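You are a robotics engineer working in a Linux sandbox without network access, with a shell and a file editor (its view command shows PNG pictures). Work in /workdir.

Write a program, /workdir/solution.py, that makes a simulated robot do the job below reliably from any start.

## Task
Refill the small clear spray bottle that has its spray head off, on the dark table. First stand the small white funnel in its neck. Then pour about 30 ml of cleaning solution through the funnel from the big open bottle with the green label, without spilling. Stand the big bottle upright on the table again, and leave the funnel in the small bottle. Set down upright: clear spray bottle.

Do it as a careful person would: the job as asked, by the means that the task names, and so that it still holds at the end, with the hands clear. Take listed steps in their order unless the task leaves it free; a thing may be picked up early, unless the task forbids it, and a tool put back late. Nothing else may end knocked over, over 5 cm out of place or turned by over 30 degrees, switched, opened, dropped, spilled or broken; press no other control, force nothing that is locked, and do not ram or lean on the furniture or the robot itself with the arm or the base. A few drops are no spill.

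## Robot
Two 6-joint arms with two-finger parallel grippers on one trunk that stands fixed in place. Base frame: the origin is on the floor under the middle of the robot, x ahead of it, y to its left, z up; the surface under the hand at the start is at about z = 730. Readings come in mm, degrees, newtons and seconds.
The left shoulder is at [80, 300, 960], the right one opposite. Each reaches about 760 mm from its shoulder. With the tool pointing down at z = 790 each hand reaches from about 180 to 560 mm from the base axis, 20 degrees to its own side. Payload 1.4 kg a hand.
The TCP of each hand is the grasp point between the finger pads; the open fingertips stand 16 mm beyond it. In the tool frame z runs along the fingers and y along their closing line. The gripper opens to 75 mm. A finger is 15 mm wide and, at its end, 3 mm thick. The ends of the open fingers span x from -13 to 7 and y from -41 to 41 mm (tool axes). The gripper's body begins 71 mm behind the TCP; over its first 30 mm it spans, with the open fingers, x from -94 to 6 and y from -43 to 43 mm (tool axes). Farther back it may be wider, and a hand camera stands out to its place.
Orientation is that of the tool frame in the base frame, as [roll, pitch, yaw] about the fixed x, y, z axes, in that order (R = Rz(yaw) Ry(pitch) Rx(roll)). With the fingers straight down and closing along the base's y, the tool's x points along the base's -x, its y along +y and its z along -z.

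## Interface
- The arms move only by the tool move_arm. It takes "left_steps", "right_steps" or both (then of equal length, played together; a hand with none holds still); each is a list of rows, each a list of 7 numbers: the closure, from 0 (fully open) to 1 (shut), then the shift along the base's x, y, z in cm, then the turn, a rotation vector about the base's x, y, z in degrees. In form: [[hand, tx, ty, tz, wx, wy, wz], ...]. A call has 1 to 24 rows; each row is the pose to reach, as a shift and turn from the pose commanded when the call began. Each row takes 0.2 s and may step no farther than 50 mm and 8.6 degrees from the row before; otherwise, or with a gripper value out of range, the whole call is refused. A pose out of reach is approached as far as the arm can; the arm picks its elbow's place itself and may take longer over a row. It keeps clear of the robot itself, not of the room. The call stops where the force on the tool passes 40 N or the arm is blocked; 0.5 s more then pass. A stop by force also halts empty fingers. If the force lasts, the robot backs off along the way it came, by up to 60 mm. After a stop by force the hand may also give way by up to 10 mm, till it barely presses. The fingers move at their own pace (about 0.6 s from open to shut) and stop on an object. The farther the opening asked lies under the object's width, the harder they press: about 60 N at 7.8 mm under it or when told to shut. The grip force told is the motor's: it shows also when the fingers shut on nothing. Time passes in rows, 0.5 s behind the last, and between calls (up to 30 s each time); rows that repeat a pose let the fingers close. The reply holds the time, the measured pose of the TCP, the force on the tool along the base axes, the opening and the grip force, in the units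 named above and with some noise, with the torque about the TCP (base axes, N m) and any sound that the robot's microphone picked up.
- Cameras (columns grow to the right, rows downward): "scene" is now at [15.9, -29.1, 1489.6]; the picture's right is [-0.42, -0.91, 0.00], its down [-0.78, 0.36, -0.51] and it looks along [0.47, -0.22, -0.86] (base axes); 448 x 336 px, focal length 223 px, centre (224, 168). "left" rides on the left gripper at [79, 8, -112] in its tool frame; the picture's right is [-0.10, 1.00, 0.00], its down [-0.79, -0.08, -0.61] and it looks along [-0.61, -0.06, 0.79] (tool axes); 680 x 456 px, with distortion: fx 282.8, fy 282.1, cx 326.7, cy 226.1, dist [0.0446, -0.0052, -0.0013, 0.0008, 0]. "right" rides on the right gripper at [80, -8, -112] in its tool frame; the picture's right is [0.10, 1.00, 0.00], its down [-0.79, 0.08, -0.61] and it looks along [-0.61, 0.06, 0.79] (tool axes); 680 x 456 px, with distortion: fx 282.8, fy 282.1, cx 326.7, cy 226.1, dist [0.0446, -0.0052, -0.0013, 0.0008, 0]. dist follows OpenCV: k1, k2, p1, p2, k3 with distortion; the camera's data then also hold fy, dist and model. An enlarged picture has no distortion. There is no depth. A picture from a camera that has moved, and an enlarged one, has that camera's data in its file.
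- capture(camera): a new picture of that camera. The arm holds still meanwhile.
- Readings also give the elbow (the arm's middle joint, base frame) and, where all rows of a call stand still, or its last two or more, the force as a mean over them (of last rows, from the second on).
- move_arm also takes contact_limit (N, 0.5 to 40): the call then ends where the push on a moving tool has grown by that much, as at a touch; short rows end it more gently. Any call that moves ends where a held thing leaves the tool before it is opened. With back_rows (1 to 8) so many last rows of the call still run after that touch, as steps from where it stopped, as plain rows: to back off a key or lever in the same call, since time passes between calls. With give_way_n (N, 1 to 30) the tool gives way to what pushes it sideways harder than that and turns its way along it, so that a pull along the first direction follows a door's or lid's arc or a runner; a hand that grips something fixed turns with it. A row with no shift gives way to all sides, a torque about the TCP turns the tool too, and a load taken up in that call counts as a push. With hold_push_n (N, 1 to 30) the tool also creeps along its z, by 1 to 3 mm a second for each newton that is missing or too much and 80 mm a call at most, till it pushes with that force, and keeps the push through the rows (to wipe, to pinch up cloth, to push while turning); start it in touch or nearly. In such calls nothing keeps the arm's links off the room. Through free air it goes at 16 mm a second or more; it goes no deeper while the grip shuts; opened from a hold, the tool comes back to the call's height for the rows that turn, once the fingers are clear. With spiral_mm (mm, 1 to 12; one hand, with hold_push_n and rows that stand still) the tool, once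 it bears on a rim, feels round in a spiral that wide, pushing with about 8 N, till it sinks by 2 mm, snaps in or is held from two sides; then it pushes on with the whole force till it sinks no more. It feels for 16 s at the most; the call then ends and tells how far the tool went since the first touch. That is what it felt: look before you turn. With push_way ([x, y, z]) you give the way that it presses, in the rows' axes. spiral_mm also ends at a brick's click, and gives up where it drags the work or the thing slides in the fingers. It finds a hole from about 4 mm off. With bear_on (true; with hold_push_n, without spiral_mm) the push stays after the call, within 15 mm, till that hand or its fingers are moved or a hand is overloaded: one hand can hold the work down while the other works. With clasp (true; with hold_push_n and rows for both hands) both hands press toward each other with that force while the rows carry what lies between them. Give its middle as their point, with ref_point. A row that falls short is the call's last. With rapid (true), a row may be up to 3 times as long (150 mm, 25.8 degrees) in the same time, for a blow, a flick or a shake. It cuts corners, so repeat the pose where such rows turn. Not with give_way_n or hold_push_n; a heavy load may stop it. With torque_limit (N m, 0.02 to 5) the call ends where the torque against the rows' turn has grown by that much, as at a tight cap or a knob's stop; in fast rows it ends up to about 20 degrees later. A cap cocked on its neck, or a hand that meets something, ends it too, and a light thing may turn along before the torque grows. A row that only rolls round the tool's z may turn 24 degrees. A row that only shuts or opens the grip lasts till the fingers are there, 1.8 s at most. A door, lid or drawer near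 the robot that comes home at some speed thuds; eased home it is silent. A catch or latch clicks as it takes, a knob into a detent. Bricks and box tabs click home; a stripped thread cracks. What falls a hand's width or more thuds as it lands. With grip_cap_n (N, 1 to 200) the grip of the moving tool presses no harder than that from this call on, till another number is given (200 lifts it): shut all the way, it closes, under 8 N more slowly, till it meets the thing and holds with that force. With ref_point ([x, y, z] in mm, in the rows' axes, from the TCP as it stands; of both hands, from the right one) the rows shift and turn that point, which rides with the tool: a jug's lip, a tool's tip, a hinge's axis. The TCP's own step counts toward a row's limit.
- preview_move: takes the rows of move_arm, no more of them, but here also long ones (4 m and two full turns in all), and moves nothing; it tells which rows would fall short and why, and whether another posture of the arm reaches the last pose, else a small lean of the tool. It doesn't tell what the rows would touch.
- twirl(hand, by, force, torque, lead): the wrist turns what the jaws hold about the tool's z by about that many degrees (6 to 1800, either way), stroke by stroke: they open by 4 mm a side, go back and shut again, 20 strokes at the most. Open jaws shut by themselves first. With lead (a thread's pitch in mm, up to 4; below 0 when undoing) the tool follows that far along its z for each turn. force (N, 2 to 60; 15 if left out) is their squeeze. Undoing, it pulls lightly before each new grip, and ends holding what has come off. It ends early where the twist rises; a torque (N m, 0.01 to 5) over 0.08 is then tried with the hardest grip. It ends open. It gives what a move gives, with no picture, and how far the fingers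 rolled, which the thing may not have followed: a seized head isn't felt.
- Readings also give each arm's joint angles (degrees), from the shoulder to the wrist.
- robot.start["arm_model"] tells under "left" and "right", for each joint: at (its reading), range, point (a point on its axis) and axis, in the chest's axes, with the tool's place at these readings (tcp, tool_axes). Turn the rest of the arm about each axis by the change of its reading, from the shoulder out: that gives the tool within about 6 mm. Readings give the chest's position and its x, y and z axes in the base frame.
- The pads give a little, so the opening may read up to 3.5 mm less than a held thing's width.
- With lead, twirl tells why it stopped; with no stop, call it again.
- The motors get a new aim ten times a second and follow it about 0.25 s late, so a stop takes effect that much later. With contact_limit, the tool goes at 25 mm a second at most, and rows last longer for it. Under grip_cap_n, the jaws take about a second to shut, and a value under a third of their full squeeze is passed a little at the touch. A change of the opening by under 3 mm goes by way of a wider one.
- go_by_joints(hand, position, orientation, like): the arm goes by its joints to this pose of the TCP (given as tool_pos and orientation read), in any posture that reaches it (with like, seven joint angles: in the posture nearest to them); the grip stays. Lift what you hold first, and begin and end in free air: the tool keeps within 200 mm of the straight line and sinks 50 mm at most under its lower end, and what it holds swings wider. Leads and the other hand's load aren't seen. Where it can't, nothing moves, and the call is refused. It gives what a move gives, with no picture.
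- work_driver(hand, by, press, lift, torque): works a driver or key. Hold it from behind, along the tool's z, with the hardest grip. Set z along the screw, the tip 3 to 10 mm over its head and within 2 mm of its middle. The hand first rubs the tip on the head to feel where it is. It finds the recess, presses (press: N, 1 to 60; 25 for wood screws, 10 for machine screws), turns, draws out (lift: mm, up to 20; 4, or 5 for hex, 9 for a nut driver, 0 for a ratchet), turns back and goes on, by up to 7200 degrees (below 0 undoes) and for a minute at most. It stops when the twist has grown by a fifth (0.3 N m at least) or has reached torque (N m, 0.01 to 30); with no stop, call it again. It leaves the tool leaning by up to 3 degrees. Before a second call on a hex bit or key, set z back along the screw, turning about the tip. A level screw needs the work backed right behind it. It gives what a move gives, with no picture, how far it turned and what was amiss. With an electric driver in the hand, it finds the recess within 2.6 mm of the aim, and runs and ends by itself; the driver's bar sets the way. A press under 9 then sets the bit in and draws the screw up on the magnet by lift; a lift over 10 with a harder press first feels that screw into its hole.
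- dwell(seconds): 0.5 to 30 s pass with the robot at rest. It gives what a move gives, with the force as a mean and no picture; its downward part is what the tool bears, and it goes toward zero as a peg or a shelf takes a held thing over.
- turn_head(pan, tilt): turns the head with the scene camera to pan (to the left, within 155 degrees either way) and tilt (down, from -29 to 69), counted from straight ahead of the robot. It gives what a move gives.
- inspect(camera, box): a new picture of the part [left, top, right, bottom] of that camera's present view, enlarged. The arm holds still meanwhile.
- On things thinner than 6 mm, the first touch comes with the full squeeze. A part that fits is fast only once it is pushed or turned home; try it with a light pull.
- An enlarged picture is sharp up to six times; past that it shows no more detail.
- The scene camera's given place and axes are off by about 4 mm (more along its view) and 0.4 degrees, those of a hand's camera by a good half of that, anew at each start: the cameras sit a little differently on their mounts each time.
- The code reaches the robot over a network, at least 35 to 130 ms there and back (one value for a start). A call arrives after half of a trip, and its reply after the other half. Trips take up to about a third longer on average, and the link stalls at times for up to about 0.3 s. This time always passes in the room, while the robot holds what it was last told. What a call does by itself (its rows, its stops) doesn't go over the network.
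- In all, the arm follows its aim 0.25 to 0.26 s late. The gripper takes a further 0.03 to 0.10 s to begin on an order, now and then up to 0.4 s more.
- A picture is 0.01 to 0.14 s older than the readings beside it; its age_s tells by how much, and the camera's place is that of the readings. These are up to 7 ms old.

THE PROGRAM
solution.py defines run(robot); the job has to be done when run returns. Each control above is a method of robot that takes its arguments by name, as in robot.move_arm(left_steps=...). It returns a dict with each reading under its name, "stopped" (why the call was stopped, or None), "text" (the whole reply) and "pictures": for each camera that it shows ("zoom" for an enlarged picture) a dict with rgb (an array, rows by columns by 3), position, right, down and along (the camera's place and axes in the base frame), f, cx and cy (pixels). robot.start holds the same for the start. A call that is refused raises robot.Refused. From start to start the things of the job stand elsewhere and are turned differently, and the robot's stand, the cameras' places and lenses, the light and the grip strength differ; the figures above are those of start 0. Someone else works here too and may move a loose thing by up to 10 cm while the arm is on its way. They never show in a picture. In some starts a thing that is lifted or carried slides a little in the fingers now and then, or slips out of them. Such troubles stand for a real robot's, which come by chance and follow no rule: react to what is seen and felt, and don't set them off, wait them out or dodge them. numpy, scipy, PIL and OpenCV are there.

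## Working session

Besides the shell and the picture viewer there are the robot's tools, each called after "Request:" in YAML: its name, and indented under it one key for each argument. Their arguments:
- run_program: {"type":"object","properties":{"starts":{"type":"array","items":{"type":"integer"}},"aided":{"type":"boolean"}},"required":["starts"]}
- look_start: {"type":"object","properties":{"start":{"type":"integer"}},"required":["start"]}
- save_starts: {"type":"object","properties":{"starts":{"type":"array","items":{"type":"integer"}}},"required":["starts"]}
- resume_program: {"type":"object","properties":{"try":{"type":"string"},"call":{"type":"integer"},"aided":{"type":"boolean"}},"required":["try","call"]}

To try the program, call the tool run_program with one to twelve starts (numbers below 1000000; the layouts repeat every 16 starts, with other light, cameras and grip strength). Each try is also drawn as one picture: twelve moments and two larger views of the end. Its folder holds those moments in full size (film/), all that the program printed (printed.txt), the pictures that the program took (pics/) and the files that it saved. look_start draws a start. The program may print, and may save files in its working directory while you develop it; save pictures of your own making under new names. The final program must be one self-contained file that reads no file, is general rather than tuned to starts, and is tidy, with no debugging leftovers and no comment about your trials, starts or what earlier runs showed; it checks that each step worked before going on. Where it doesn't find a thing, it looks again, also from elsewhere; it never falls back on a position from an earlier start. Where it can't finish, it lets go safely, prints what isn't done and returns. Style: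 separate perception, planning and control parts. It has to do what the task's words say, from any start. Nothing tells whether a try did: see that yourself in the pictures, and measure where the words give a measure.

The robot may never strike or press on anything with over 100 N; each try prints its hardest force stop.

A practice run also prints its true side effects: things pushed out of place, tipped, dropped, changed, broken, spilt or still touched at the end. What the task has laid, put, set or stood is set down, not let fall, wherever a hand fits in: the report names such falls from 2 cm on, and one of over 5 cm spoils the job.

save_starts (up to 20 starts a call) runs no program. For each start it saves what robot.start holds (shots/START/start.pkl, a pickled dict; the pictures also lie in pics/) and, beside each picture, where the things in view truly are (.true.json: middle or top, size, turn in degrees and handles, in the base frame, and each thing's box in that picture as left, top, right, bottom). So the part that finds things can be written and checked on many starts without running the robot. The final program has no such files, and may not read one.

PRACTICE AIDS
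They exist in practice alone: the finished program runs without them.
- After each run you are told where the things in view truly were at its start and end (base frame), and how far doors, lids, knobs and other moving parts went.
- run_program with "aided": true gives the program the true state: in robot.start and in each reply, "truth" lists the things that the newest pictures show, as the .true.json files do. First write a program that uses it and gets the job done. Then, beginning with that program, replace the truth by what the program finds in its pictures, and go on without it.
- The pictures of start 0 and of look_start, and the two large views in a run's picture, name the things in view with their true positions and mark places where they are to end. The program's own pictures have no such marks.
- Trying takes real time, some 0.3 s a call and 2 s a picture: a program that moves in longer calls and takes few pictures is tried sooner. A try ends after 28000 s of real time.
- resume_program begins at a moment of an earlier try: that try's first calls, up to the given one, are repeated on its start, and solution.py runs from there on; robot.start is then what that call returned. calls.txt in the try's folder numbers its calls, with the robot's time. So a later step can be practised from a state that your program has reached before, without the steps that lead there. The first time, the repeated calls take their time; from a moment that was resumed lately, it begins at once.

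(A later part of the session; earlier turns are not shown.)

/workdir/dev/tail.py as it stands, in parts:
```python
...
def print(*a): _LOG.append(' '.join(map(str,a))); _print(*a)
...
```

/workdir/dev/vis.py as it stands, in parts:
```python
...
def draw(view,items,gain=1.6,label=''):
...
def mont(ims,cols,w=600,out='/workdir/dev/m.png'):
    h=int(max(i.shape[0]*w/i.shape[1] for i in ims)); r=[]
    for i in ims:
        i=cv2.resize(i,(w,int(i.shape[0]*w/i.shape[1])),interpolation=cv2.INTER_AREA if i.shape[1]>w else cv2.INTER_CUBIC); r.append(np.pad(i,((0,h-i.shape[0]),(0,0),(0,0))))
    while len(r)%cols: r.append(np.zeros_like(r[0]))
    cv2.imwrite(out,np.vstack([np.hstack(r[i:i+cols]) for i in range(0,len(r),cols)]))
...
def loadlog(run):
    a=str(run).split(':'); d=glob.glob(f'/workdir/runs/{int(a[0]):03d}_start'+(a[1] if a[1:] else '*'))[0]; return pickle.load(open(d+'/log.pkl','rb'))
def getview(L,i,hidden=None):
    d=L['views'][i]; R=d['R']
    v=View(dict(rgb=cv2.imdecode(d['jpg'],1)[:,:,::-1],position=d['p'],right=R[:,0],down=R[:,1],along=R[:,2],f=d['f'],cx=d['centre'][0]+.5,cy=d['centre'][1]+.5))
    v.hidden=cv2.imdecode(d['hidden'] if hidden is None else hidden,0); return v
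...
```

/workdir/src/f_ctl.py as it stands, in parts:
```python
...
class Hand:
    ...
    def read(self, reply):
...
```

Request:
resume_program:
  try: "028_start76"
  call: 179
  aided: true

```text
start 76: the program ran to its end; ended at 304 s after 34 calls; force stops 0; side effects: white sprayer tipped; spilled 43 ml or g; white sprayer was pushed out of place; white sprayer is still touched; something was spilt; picture: runs/032_start76/film.png
truly, at the start (base frame, mm): small white funnel middle [358.0, 188.0, 760.0], turned 158.0 degrees; white-topped spray bottle middle [483.0, 66.0, 777.0], turned -79.0 degrees; solution bottle middle [528.0, 299.0, 808.0], turned -23.0 degrees; dark table top [253.0, 595.0, 730.0], turned -135.0 degrees; pink spray button middle [473.0, 146.0, 837.0], slid to -0.0 (shut 0.0, open 5.0); pink spray head middle [473.0, 146.0, 805.0], turned -95.0 degrees; purple spray button middle [508.0, 192.0, 837.0], slid to -0.0 (shut 0.0, open 5.0); purple spray head middle [508.0, 192.0, 805.0], turned 15.0 degrees; dip tube of the white head middle [410.0, 126.0, 736.0], turned to 0.1 degrees (shut -32.0, open 32.0); pink-topped spray bottle middle [473.0, 146.0, 776.0], turned -95.0 degrees; white spray button middle [383.0, 48.0, 740.0], slid to -0.0 (shut 0.0, open 5.0); white spray head middle [393.0, 78.0, 740.0], turned 161.0 degrees; dip tube of the pink head middle [474.0, 150.0, 756.0], turned to -0.1 degrees (shut -32.0, open 32.0); purple-topped spray bottle middle [508.0, 192.0, 776.0], turned 15.0 degrees; dip tube of the purple head middle [506.0, 189.0, 756.0], turned to -0.1 degrees (shut -32.0, open 32.0)
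truly, at the end (base frame, mm): small white funnel middle [325.0, 10.0, 745.0], turned 177.0 degrees; white-topped spray bottle middle [543.0, -45.0, 931.0], turned 104.0 degrees; solution bottle middle [533.0, 295.0, 808.0], turned -24.0 degrees; dark table top [253.0, 595.0, 730.0], turned -135.0 degrees; pink spray button middle [473.0, 146.0, 837.0], slid to -0.0 (shut 0.0, open 5.0); pink spray head middle [473.0, 146.0, 805.0], turned -95.0 degrees; purple spray button middle [508.0, 192.0, 837.0], slid to -0.0 (shut 0.0, open 5.0); pink-topped spray bottle middle [473.0, 146.0, 776.0], turned -95.0 degrees; white spray button middle [395.0, 54.0, 740.0], slid to -0.0 (shut 0.0, open 5.0); white spray head middle [412.0, 81.0, 740.0], turned 148.0 degrees; purple spray head middle [508.0, 192.0, 805.0], turned 15.0 degrees; dip tube of the pink head middle [474.0, 150.0, 756.0], turned to -0.1 degrees (shut -32.0, open 32.0); dip tube of the white head middle [437.0, 125.0, 736.0], turned to 0.4 degrees (shut -32.0, open 32.0); purple-topped spray bottle middle [508.0, 192.0, 776.0], turned 15.0 degrees; dip tube of the purple head middle [506.0, 189.0, 756.0], turned to -0.1 degrees (shut -32.0, open 32.0)
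truly, parts that move: pink spray button slides from 0 (shut) to 5 (open) mm: -0 at the start, -0 to -0 on the way, -0 at the end; purple spray button slides from 0 (shut) to 5 (open) mm: -0 at the start, -0 to -0 on the way, -0 at the end; dip tube of the white head turns from -32 (shut) to 32 (open) degrees: 0.1 at the start, 0.1 to 0.4 on the way, 0.4 at the end; white spray button slides from 0 (shut) to 5 (open) mm: -0 at the start, -0 to -0 on the way, -0 at the end; dip tube of the pink head turns from -32 (shut) to 32 (open) degrees: -0.1 at the start, -0.1 to -0.1 on the way, -0.1 at the end; dip tube of the purple head turns from -32 (shut) to 32 (open) degrees: -0.1 at the start, -0.1 to -0.1 on the way, -0.1 at the end; flip lid of the solution bottle turns from 0 (shut) to 150 (open) degrees: -0 at the start, -0 to -0 on the way, -0 at the end
replayed; aim off by 0.0
replayed; aim off by 0.0
poured 31.68
Grip(yaw=np.int64(60), pitch=40, height=50, pad=(-3, 0, 0)) 28.0 right
36.8
tilt 117.12863432636827 [  46.8   48.6   89.1   -2.5  156.4 -107.6]
36.6
real 272 cpu 41
```

```bash
cd /workdir && python3 - <<'EOF'
exec(open('/workdir/dev/vis.py').read())
L=loadlog('32'); ims=[]; n=len(L['views']); print(n)
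for vi in (n-1,n-2,n-6,71,72,73):
    v=getview(L,vi); v.hidden[:]=0; ims.append(draw(v,[],1.3,'v%d'%vi))
mont(ims,3,560)
EOF
tail -8 runs/028_start76/log.txt | cut -c1-100
```

```text
86
161.9 #153 f203 v72 level 47.0 B[400, 40, 882] t76
174.8 #157 f203 v72 travel left [481.1 300.9 949.8] lag [-0.   0.2 -0.3 -0.3 -0.4 -0.3]
174.8 #158 f205 v73 held [-3.9 -0.3 -1. ] [-52.3  -0.3 -23.4] s0.47 m0.93 open 62.6 43.0 | at [481.8
178.3 #160 f207 v74 held [-3.4 -0.4 -0.5] [-52.6  -0.8 -22.8] s0.48 m0.88 open 62.6 44.3 | at [536.8
190.9 #166 f207 v74 travel left [ 224.5  294.1 1088.3] lag [ 0.1  0.3  0.1  0.3 -0.2  0.2]
197.8 #168 f207 v74 travel right [ 224.1 -296.3 1089.7] lag [-0.6 -0.5  0.3 -0.2 -0.2 -0.4]
198.8 #179 f235 v76 survey [('solution bottle', [534.0, 298.0]), ('capped bottle', [509.0, 194.0]), 
Done: the funnel stands in the spray bottle, which holds about 32 ml.
```

View /workdir/dev/m.png

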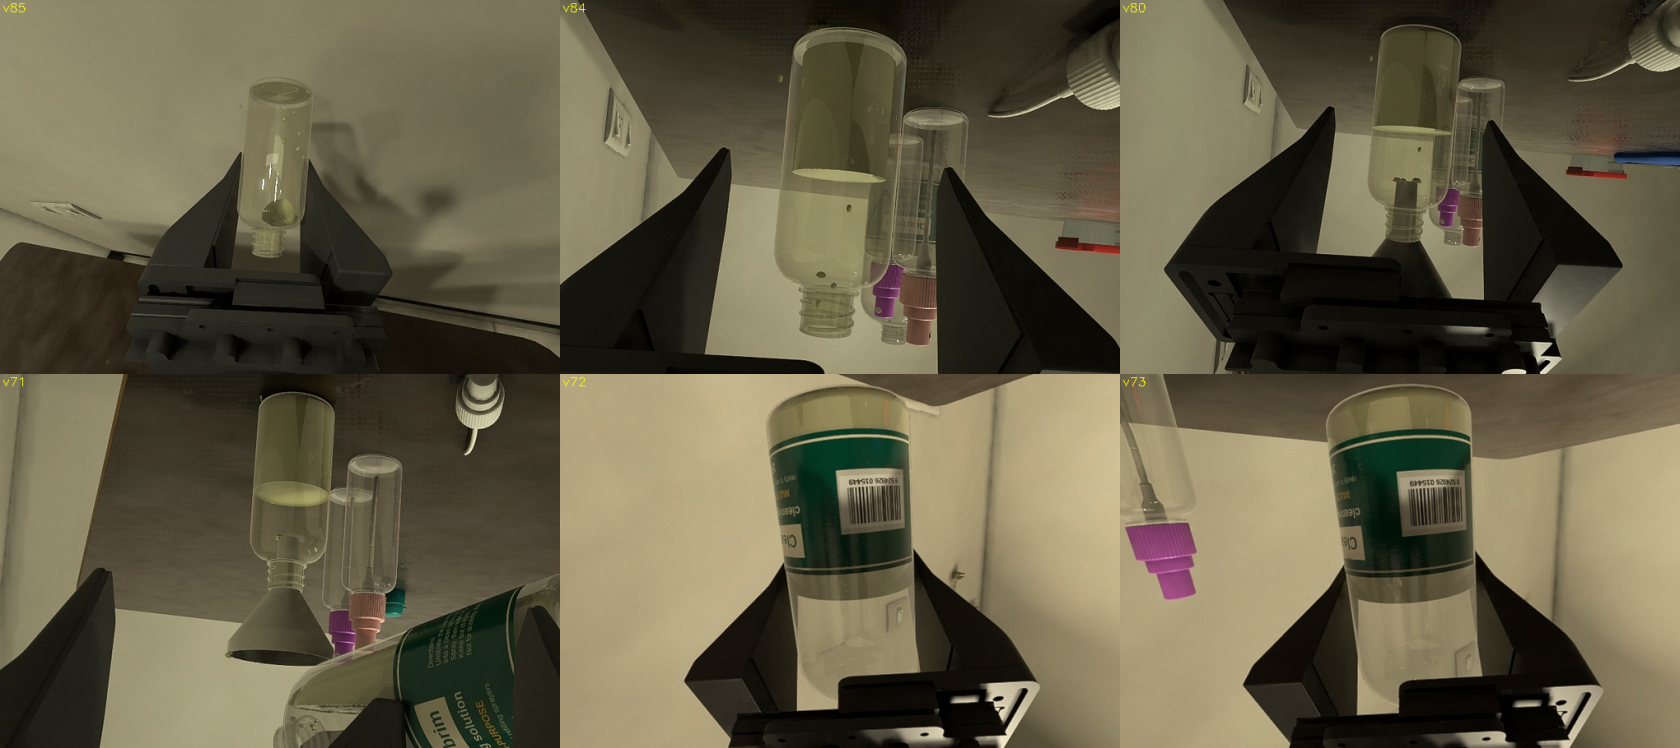

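```bash
cd /workdir; wc -l src/*.py; cat dev/build.sh
```

```text
  107 src/a_head.py
  330 src/b_fit.py
  147 src/c_survey.py
  234 src/d_kin.py
  311 src/e_plan.py
  297 src/f_ctl.py
  396 src/g_job.py
 1822 total
#!/bin/bash
# build.sh [extra files...] : dev build.  build.sh final : the clean program
cd /workdir
if [ "$1" = final ]; then cat src/[a-y]_*.py > solution.py; else cat src/[a-y]_*.py "$@" dev/tail.py > solution.py; fi
python3 -m py_compile solution.py && wc -l solution.py
```

```bash
cd /workdir; cat src/g_job.py
```

```text
# ======================================================================================
# The job
# ======================================================================================

WANTED_ML, ENOUGH_ML = 30.0, 26.0
FLOW = 3.0  # ml a second; a thinner stream may run down the bottle's outside
AFTERFLOW = 1.7  # seconds of flow that follow the last look, on average
FUNNEL_FORCE, BIG_FORCE = 12.0, 50.0
BIG_WEIGHT = 2.4
SPOUT_AIMS = (-0.7, -0.7, -2.0, 0.6, -3.0)  # ahead of the neck's middle; a hand that meets the rim yields forward
ATTEMPTS = 14


def millilitres(level):
    """What the spray bottle holds at a level."""
    return max(0.72 * (level - 3.0), 0.0)


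def trend(marks):
    """The rate and the latest value of a line through some (time, value) marks."""
    times, values = np.transpose(marks)
    return np.polyfit(times - times[-1], values, 1) if len(marks) > 1 else (0.0, values[0])


class Job:
    def __init__(self, robot):
        self.robot, self.rig = robot, Rig(robot)
        self.hands = self.rig.hands
        self.scene = self.room = None
        self.shunned = ()
        self.least_gap = 6.0
        self.doubt = 38.0  # how far the head and a hand may disagree on a place
        self.poured = 0.0

    # ---- Looking round and getting about ----

    def raise_hands(self):
        for hand in self.hands.values():
            if hand.pose.p[2] < TABLE_Z + 220:
                hand.go(hand.pose.shifted(50 * UP), 150, learn=False)
            hand.follow(joint_line(hand.joints, park_posture(hand.arm))[1:], learn=False)

    def survey(self):
        """Finds the things of the job with the head's camera, turning the head if some are missing."""
        held = {hand.load.shape for hand in self.hands.values() if hand.load}
        shapes = (SMALL, BIG) if FUNNEL in held else (FUNNEL, SMALL, READY, BIG)
        for pan, tilt in ((0, 69), (-30, 60), (30, 60), (0, 50)):
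            overview = self.rig.turn_head(pan, tilt)
            table = table_outline(overview) if self.scene is None else self.scene.table
            corners = np.array([[x, y, z] for x in (150, 850) for y in (-450, 450) for z in (TABLE_Z, TABLE_Z + 160)])
            self.scene = read_scene(self.rig.head.panorama(corners, overview), table, shapes)
            if self.room is None:
                self.room = room_border(table, np.vstack([self.body(hand) for hand in self.hands.values()]))
            found = {shape for shape, _ in self.scene.things} | held
            if BIG in found and (READY in found or {FUNNEL, SMALL} <= found):
                return
        raise Impasse("the funnel or a bottle can't be seen")

    def holder(self):
        return next((hand for hand in self.hands.values() if hand.load), None)

    def body(self, hand):
        return hand.arm.body(hand.joints, hand_balls(hand.opening))

    def space(self, hand):
        space = Space(hand.arm, self.scene, self.room, self.body(self.rig.other(hand)), hand_balls(hand.opening),
                      shunned=self.shunned, least_gap=self.least_gap)
        if hand.load is None:
            return space
        return replace(space, scene=self.scene.without(hand.load.shape), held=thing_balls(hand.load.shape, hand.load.held))

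    def plan(self, planner):
        return planner({side: self.space(hand) for side, hand in self.hands.items()},
                       {side: hand.camera.mount.p for side, hand in self.hands.items()})

    def travel(self, hand, posture):
        level_axis = hand.load.held.axis if hand.load and hand.load.shape is BIG else None
        path = route(self.space(hand), hand.joints, posture, level_axis)
        if path is None:
            raise Trouble(f"the {hand.side} arm has no clear way")
        hand.follow(path[1:], 150 if level_axis is None else 100, learn=False)

    def parked(self, hand):
        return np.abs(hand.joints - park_posture(hand.arm)).max() < 4

    def calibrate(self, hand):
        for pitch in (33, 20):
            if not hand.camera.calibrated:
                self.travel(hand, park_posture(hand.arm, pitch))
                hand.camera.calibrate()

    def sight(self, hand, shape, guess, reach):
        """Looks at a thing with a hand's camera. One that has been moved calls for a new plan."""
        known = self.scene.place_of(shape)
        as_seen = Pose(guess.foot, turn(turn_between(known.axis, guess.axis)))
        others = [(other, Place(place.foot - known.foot, place.axis).out_of(as_seen)) for other, place in self.scene.without(shape).things]
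        place = hand.camera.sight(shape, guess, reach, others)
        if np.linalg.norm(place.foot[:2] - known.foot[:2]) > self.doubt:
            self.doubt += 8
            raise Trouble(f"the {shape.name} seems to have been moved")
        return place

    # ---- Taking and letting go ----

    def approach(self, hand, shape, pick, steps, within):
        """Brings the open fingers round a thing, going on to the next step only when in line with it."""
        self.calibrate(hand)
        self.travel(hand, pick.posture)
        place, stage = self.sight(hand, shape, self.scene.place_of(shape), 40), 0
        for count in range(len(steps) + 6):
            hand.go(pick.how.pose(place, *steps[stage]), 70, learn=count > 0)
            place = self.sight(hand, shape, place, 10)
            miss = np.abs(hand.pose.into(pick.how.pose(place, *steps[stage]).p))
            if stage + 1 == len(steps) and np.all(miss < np.array(within) * max(1 + 0.3 * (count - len(steps)), 1)):
                return place
            if stage + 1 < len(steps) and miss[1] < (9 if stage == 0 else 3.5) and miss.max() < 20:
                stage += 1
        raise Trouble(f"the fingers can't be brought round the {shape.name}")

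    def grasp(self, hand, shape, place, force, above):
        hand.set_opening(2 * shape.radius + 5, 2, force)
        hand.set_opening(2 * shape.radius - 14, 6)
        hand.load = Load(shape, place.into(hand.pose), place, above)
        hand.check_load(strict=shape is FUNNEL)

    def release(self, hand):
        width, hand.load = 2 * hand.load.shape.radius, None
        hand.set_opening(min(width + 16, FULL_OPENING), 5)

    def draw_back(self, hand):
        space = self.space(hand)
        if hand.pose.p[2] < TABLE_Z + 190 and space.gap(hand.joints[None])[0] < 40:
            hand.go(way_out(space, hand.pose) or hand.pose, 50, learn=False)

    def put_back(self, hand):
        load = hand.load
        while load.way_back:
            hand.go(load.way_back[-1], 60, learn=False)
            load.way_back = load.way_back[:-1]
        if np.linalg.norm(hand.load_place().foot - load.origin.foot) > 45:
            self.travel(hand, load.above)
        self.set_down(hand)

    def set_down(self, hand):
        """Sets the held thing down on its origin and lets go."""
        load = hand.load
        for gap in (40, 10, -1):
            if gap < 0 or hand.check_load(strict=False).foot[2] > load.origin.foot[2] + gap:
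                hand.go(hand.pose_for(Place(load.origin.foot + gap * UP, load.origin.axis)), 60 if gap > 0 else 20)
        load.weight = 0.0
        hand.go(hand.pose.shifted(-2 * UP), 20, learn=False)
        self.release(hand)

    def clear_hands(self):
        """Stands the big bottle back if it is held, and takes both hands out of the head's view."""
        for hand in sorted(self.hands.values(), key=lambda hand: (hand.load is None, hand.pose.p[2])):
            if hand.load and not hand.holds():
                print(f"The {hand.load.shape.name} has slipped out of the fingers.")
                hand.load = None
            if hand.load and hand.load.shape is BIG:
                self.put_back(hand)
            if hand.load is None and hand.opening < FULL_OPENING - 3:
                hand.set_opening(FULL_OPENING)
            if not self.parked(hand):
                self.draw_back(hand)
                self.travel(hand, park_posture(hand.arm))

    # ---- The funnel ----

    def seat_funnel(self):
        hand = self.holder()
        if hand is None:
            plan = self.plan(plan_seating)
            if plan is None:
                return self.shift_funnel()
            hand = self.take_funnel(*plan[:2])
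        seatings = plan_funnel_seating(self.space(hand), hand.camera.mount.p, hand.load.held)
        if not seatings:
            self.put_back(hand)
            raise Trouble("this grip can't bring the funnel to the spray bottle")
        self.insert_funnel(hand, self.face_neck(hand, seatings))
        self.scene = self.scene.without(FUNNEL, SMALL).including(READY, self.scene.place_of(SMALL))
        self.release(hand)

    def shift_funnel(self):
        plan = self.plan(plan_funnel_shift)
        if plan is None:
            raise Impasse("no hand can bring the funnel to the spray bottle")
        hand, move = self.take_funnel(*plan[:2]), plan[2]
        hand.load.origin, hand.load.above = moved(hand.load.origin, *move.how), move.posture
        self.scene = self.scene.including(FUNNEL, moved(self.scene.place_of(FUNNEL), *move.how))
        self.put_back(hand)

    def take_funnel(self, side, pick):
        hand = self.hands[side]
        funnel = self.approach(hand, FUNNEL, pick, FUNNEL_APPROACH[1:], (2.5, 1.0, 2.5))
        self.grasp(hand, FUNNEL, funnel, FUNNEL_FORCE, pick.posture)
        hand.go(hand.pose.shifted(20 * UP), 40, learn=False)
        hand.go(pick.how.pose(funnel, 50, 35), 90, learn=False)
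        return hand

    def funnel_and_bottle(self, hand, small, reach):
        """The place of the held funnel and a sighting of the spray bottle below it, from one picture."""
        view = hand.camera.zoom(np.vstack([FUNNEL.surface(hand.load_place()), SMALL.surface(small)]), 0.8 * reach + 3)
        funnel = hand.check_load(view, strict=reach > 20)
        FUNNEL.hide(view, funnel)
        return funnel, locate(view, SMALL, small, reach)

    def face_neck(self, hand, seatings):
        """Goes above the spray bottle with a heading in which no glare lies behind it. Returns its place."""
        def look(seating):
            self.travel(hand, seating.posture)
            return self.funnel_and_bottle(hand, self.scene.place_of(SMALL), 40)[1]

        tried = []
        for seating in seatings:
            if len(tried) < 3 and all(angle_between(heading(seating.how), heading(other.how)) > 40 for other, _ in tried):
                tried.append((seating, look(seating)))
                if tried[-1][1].good and tried[-1][1].match > 0.84:
                    break
        seating, sighting = max(tried, key=lambda pair: pair[1].match)
        sighting = sighting if seating is tried[-1][0] else look(seating)
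        if not sighting.good:
            raise Trouble("the spray bottle isn't where it was")
        return sighting.place

    def insert_funnel(self, hand, small):
        """Lowers the held funnel's spout into the neck, aiming a little differently after each miss."""
        hand.go(hand.pose_for(Place(small.at(SMALL.height + 20), small.axis)), 30)
        ahead = unit(np.cross(hand.pose.R[:, 1], UP))
        for offset in SPOUT_AIMS:
            if self.thread_spout(hand, small, offset * ahead):
                return
            hand.go(hand.pose.shifted((SMALL.height + 14 - upright_frame(small).into(hand.load_place().foot)[2]) * small.axis), 20, learn=False)
        raise Trouble("the funnel won't go into the neck")

    def thread_spout(self, hand, small, offset):
        """Creeps down with a look after each step. Gives up where the hand stalls or the bottle leans."""
        heights, axes = [], []
        for _ in range(30):
            funnel, sighting = self.funnel_and_bottle(hand, small, 8)
            if not sighting.good:
                return False
            small, mouth = sighting.place, upright_frame(sighting.place, SMALL.height)
            tip = mouth.into(funnel.foot)
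            heights, axes = heights + [hand.pose.p[2]], axes + [small.axis]
            stalled = len(heights) > 2 and heights[-3] - heights[-1] < 1.0 and tip[2] < 7
            inside, to_seat = tip[2] < -3 and np.linalg.norm(tip[:2]) < 3.5, tip[2] + SMALL.height - SEAT
            if inside and to_seat < (12 if stalled else 4.5):
                return True
            if stalled or (not inside and (tip[2] < -3 or angle_between(small.axis, axes[0]) > 1.6)):
                return False
            miss = mouth.out([0, 0, tip[2]]) + (0 if inside else offset) - funnel.foot
            hand.creep(0.5 * miss - (min(7, to_seat - 1) if inside else np.clip(0.3 * tip[2], 2, 5)) * small.axis)
        return False

    # ---- The pour ----

    def fill(self):
        plan = self.plan(plan_filling)
        if plan is None:
            raise Impasse("no hand can pour from the solution bottle")
        side, pick, pour, lookout = plan
        hand = self.hands[side]
        watcher = self.rig.other(hand)
        self.calibrate(hand)
        self.travel(watcher, lookout.posture)
        watched = watcher.camera.sight(READY, self.scene.place_of(READY), 40)
        self.take_big(hand, pick)
        rim = self.bring_to_funnel(hand, pour)
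        self.pour(hand, pour.how, rim, self.gauge(watcher, watched))
        self.put_back(hand)

    def take_big(self, hand, pick):
        big = self.approach(hand, BIG, pick, BIG_APPROACH, (4.0, 1.5, 3.0))
        self.grasp(hand, BIG, big, BIG_FORCE, pick.last_posture)
        hand.load.weight = BIG_WEIGHT
        for step, speed in zip(BIG_LIFT, (30, 70, 90)):
            hand.go(pick.how.pose(big, *step), speed)
        hand.check_load(strict=False)

    def bring_to_funnel(self, hand, pour):
        """Brings the bottle's lip over the funnel. Returns the funnel's rim as this hand finds it."""
        self.travel(hand, pour.posture)
        load, ready, reach = hand.load, self.scene.place_of(READY), 40
        for _ in range(3):
            big = hand.check_load()
            view = hand.camera.zoom(READY.surface(ready), 0.8 * reach + 3)
            BIG.hide(view, big, 2.0)
            sighting = locate(view, READY, ready, reach)
            if not sighting.good:
                raise Trouble("the spray bottle isn't where it was")
            ready, reach = sighting.place, 10
            bottle, funnel = fit_apart(view, ready)
            rim = Pose(funnel.place.at(READY.height), upright_frame(bottle.place).R)
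            peek = pour.how.peek(load.held, rim)
            if np.linalg.norm(peek.p - hand.pose.p) < 6:
                break
            hand.go(peek, 50)
        rim = rim.shifted(hand.drift(pour.how.pose(load.held, rim, 80), rim.R[:, 2]))
        for pose in pour.how.entry(load.held, rim):
            load.way_back += (hand.pose,)
            hand.go(pose, 60)
        hand.check_load(strict=False)
        return rim

    def gauge(self, watcher, watched):
        """A function that measures the spray bottle's content, which has to stand where it was watched."""
        ready = watcher.camera.sight(READY, watched, 10)
        if np.linalg.norm(ready.at(64) - watched.at(64)) > 6:
            raise Trouble("the spray bottle has been moved")
        points = np.vstack([READY.surface(ready), ready.at(165)])
        first = watcher.camera.zoom(points, 8)
        gauge = Gauge(first, fit_apart(first, ready)[0].place)
        return lambda: millilitres(gauge.level(watcher.camera.zoom(points, 8)))

    def pour(self, hand, pour, rim, content):
        """Tips the bottle little by little, and back when the level and its rise tell that it is enough."""
        tilt = 70.0
        for steepest in (85, 89, 93):
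            marks = [(self.rig.time, self.poured)]
            while True:
                rate, amount = trend(marks[-4:])
                if amount + AFTERFLOW * rate >= WANTED_ML or tilt >= steepest + (3 if rate > 1 else 0):
                    break
                tilt += np.clip(0.3 + 0.2 * (FLOW - rate), 0, 0.7) if self.poured > marks[0][1] else 1.0
                hand.go(pour.pose(hand.load.held, rim, tilt), 30, learn=tilt < 76)
                hand.notice_slide()
                self.poured = max(self.poured, content())
                marks.append((self.rig.time, self.poured))
            hand.go(pour.pose(hand.load.held, rim, tilt - 9), 150, learn=False)
            self.rig.wait(3.0)
            self.poured = content() or self.poured
            if self.poured >= ENOUGH_ML:
                return
            tilt -= 3.0
        raise Impasse("too little runs out of the solution bottle")

    # ---- The whole ----

    def undone(self):
        """What is still to be done, as far as is known."""
        seated = self.scene is not None and self.scene.place_of(READY) is not None
        standing_up = self.scene is not None and self.scene.place_of(BIG) is not None and self.holder() is None
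        checks = ((seated, "the funnel isn't seen in the spray bottle"),
                  (self.poured >= ENOUGH_ML, f"only {self.poured:.0f} ml have been poured"),
                  (standing_up, "the solution bottle isn't seen standing free on the table"))
        return [text for done, text in checks if not done]

    def next_step(self):
        """Looks round and does the next thing. Returns whether all is done."""
        if self.room is None:
            self.raise_hands()
        else:
            self.clear_hands()
        self.survey()
        if self.scene.place_of(READY) is None:
            self.seat_funnel()
        elif self.poured < ENOUGH_ML:
            self.fill()
        else:
            return True
        return False

    def let_go(self):
        hand = self.holder()
        if hand and hand.holds():
            self.put_back(hand)
        if self.room is not None:
            self.clear_hands()
        return True

    def persist(self, action, attempts):
        """Repeats an action till it tells that it is through. Returns whether it got there."""
        while attempts > 0:
            try:
                if action():
                    return True
                attempts -= 1
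            except (Trouble, self.robot.Refused) as trouble:
                print(f"Trouble: {trouble}.")
                attempts -= getattr(trouble, "attempts", 1)
                self.shunned += tuple(hand.pose for hand in self.hands.values())
                self.least_gap -= 4.0 * isinstance(trouble, Impasse)
        return False


def run(robot):
    job = Job(robot)
    if job.persist(job.next_step, ATTEMPTS):
        print(f"Done: the funnel stands in the spray bottle, which holds about {job.poured:.0f} ml.")
    else:
        job.persist(job.let_go, 3)
        print(f"Not done: {'; '.join(job.undone()) or 'the end could not be checked'}.")
```

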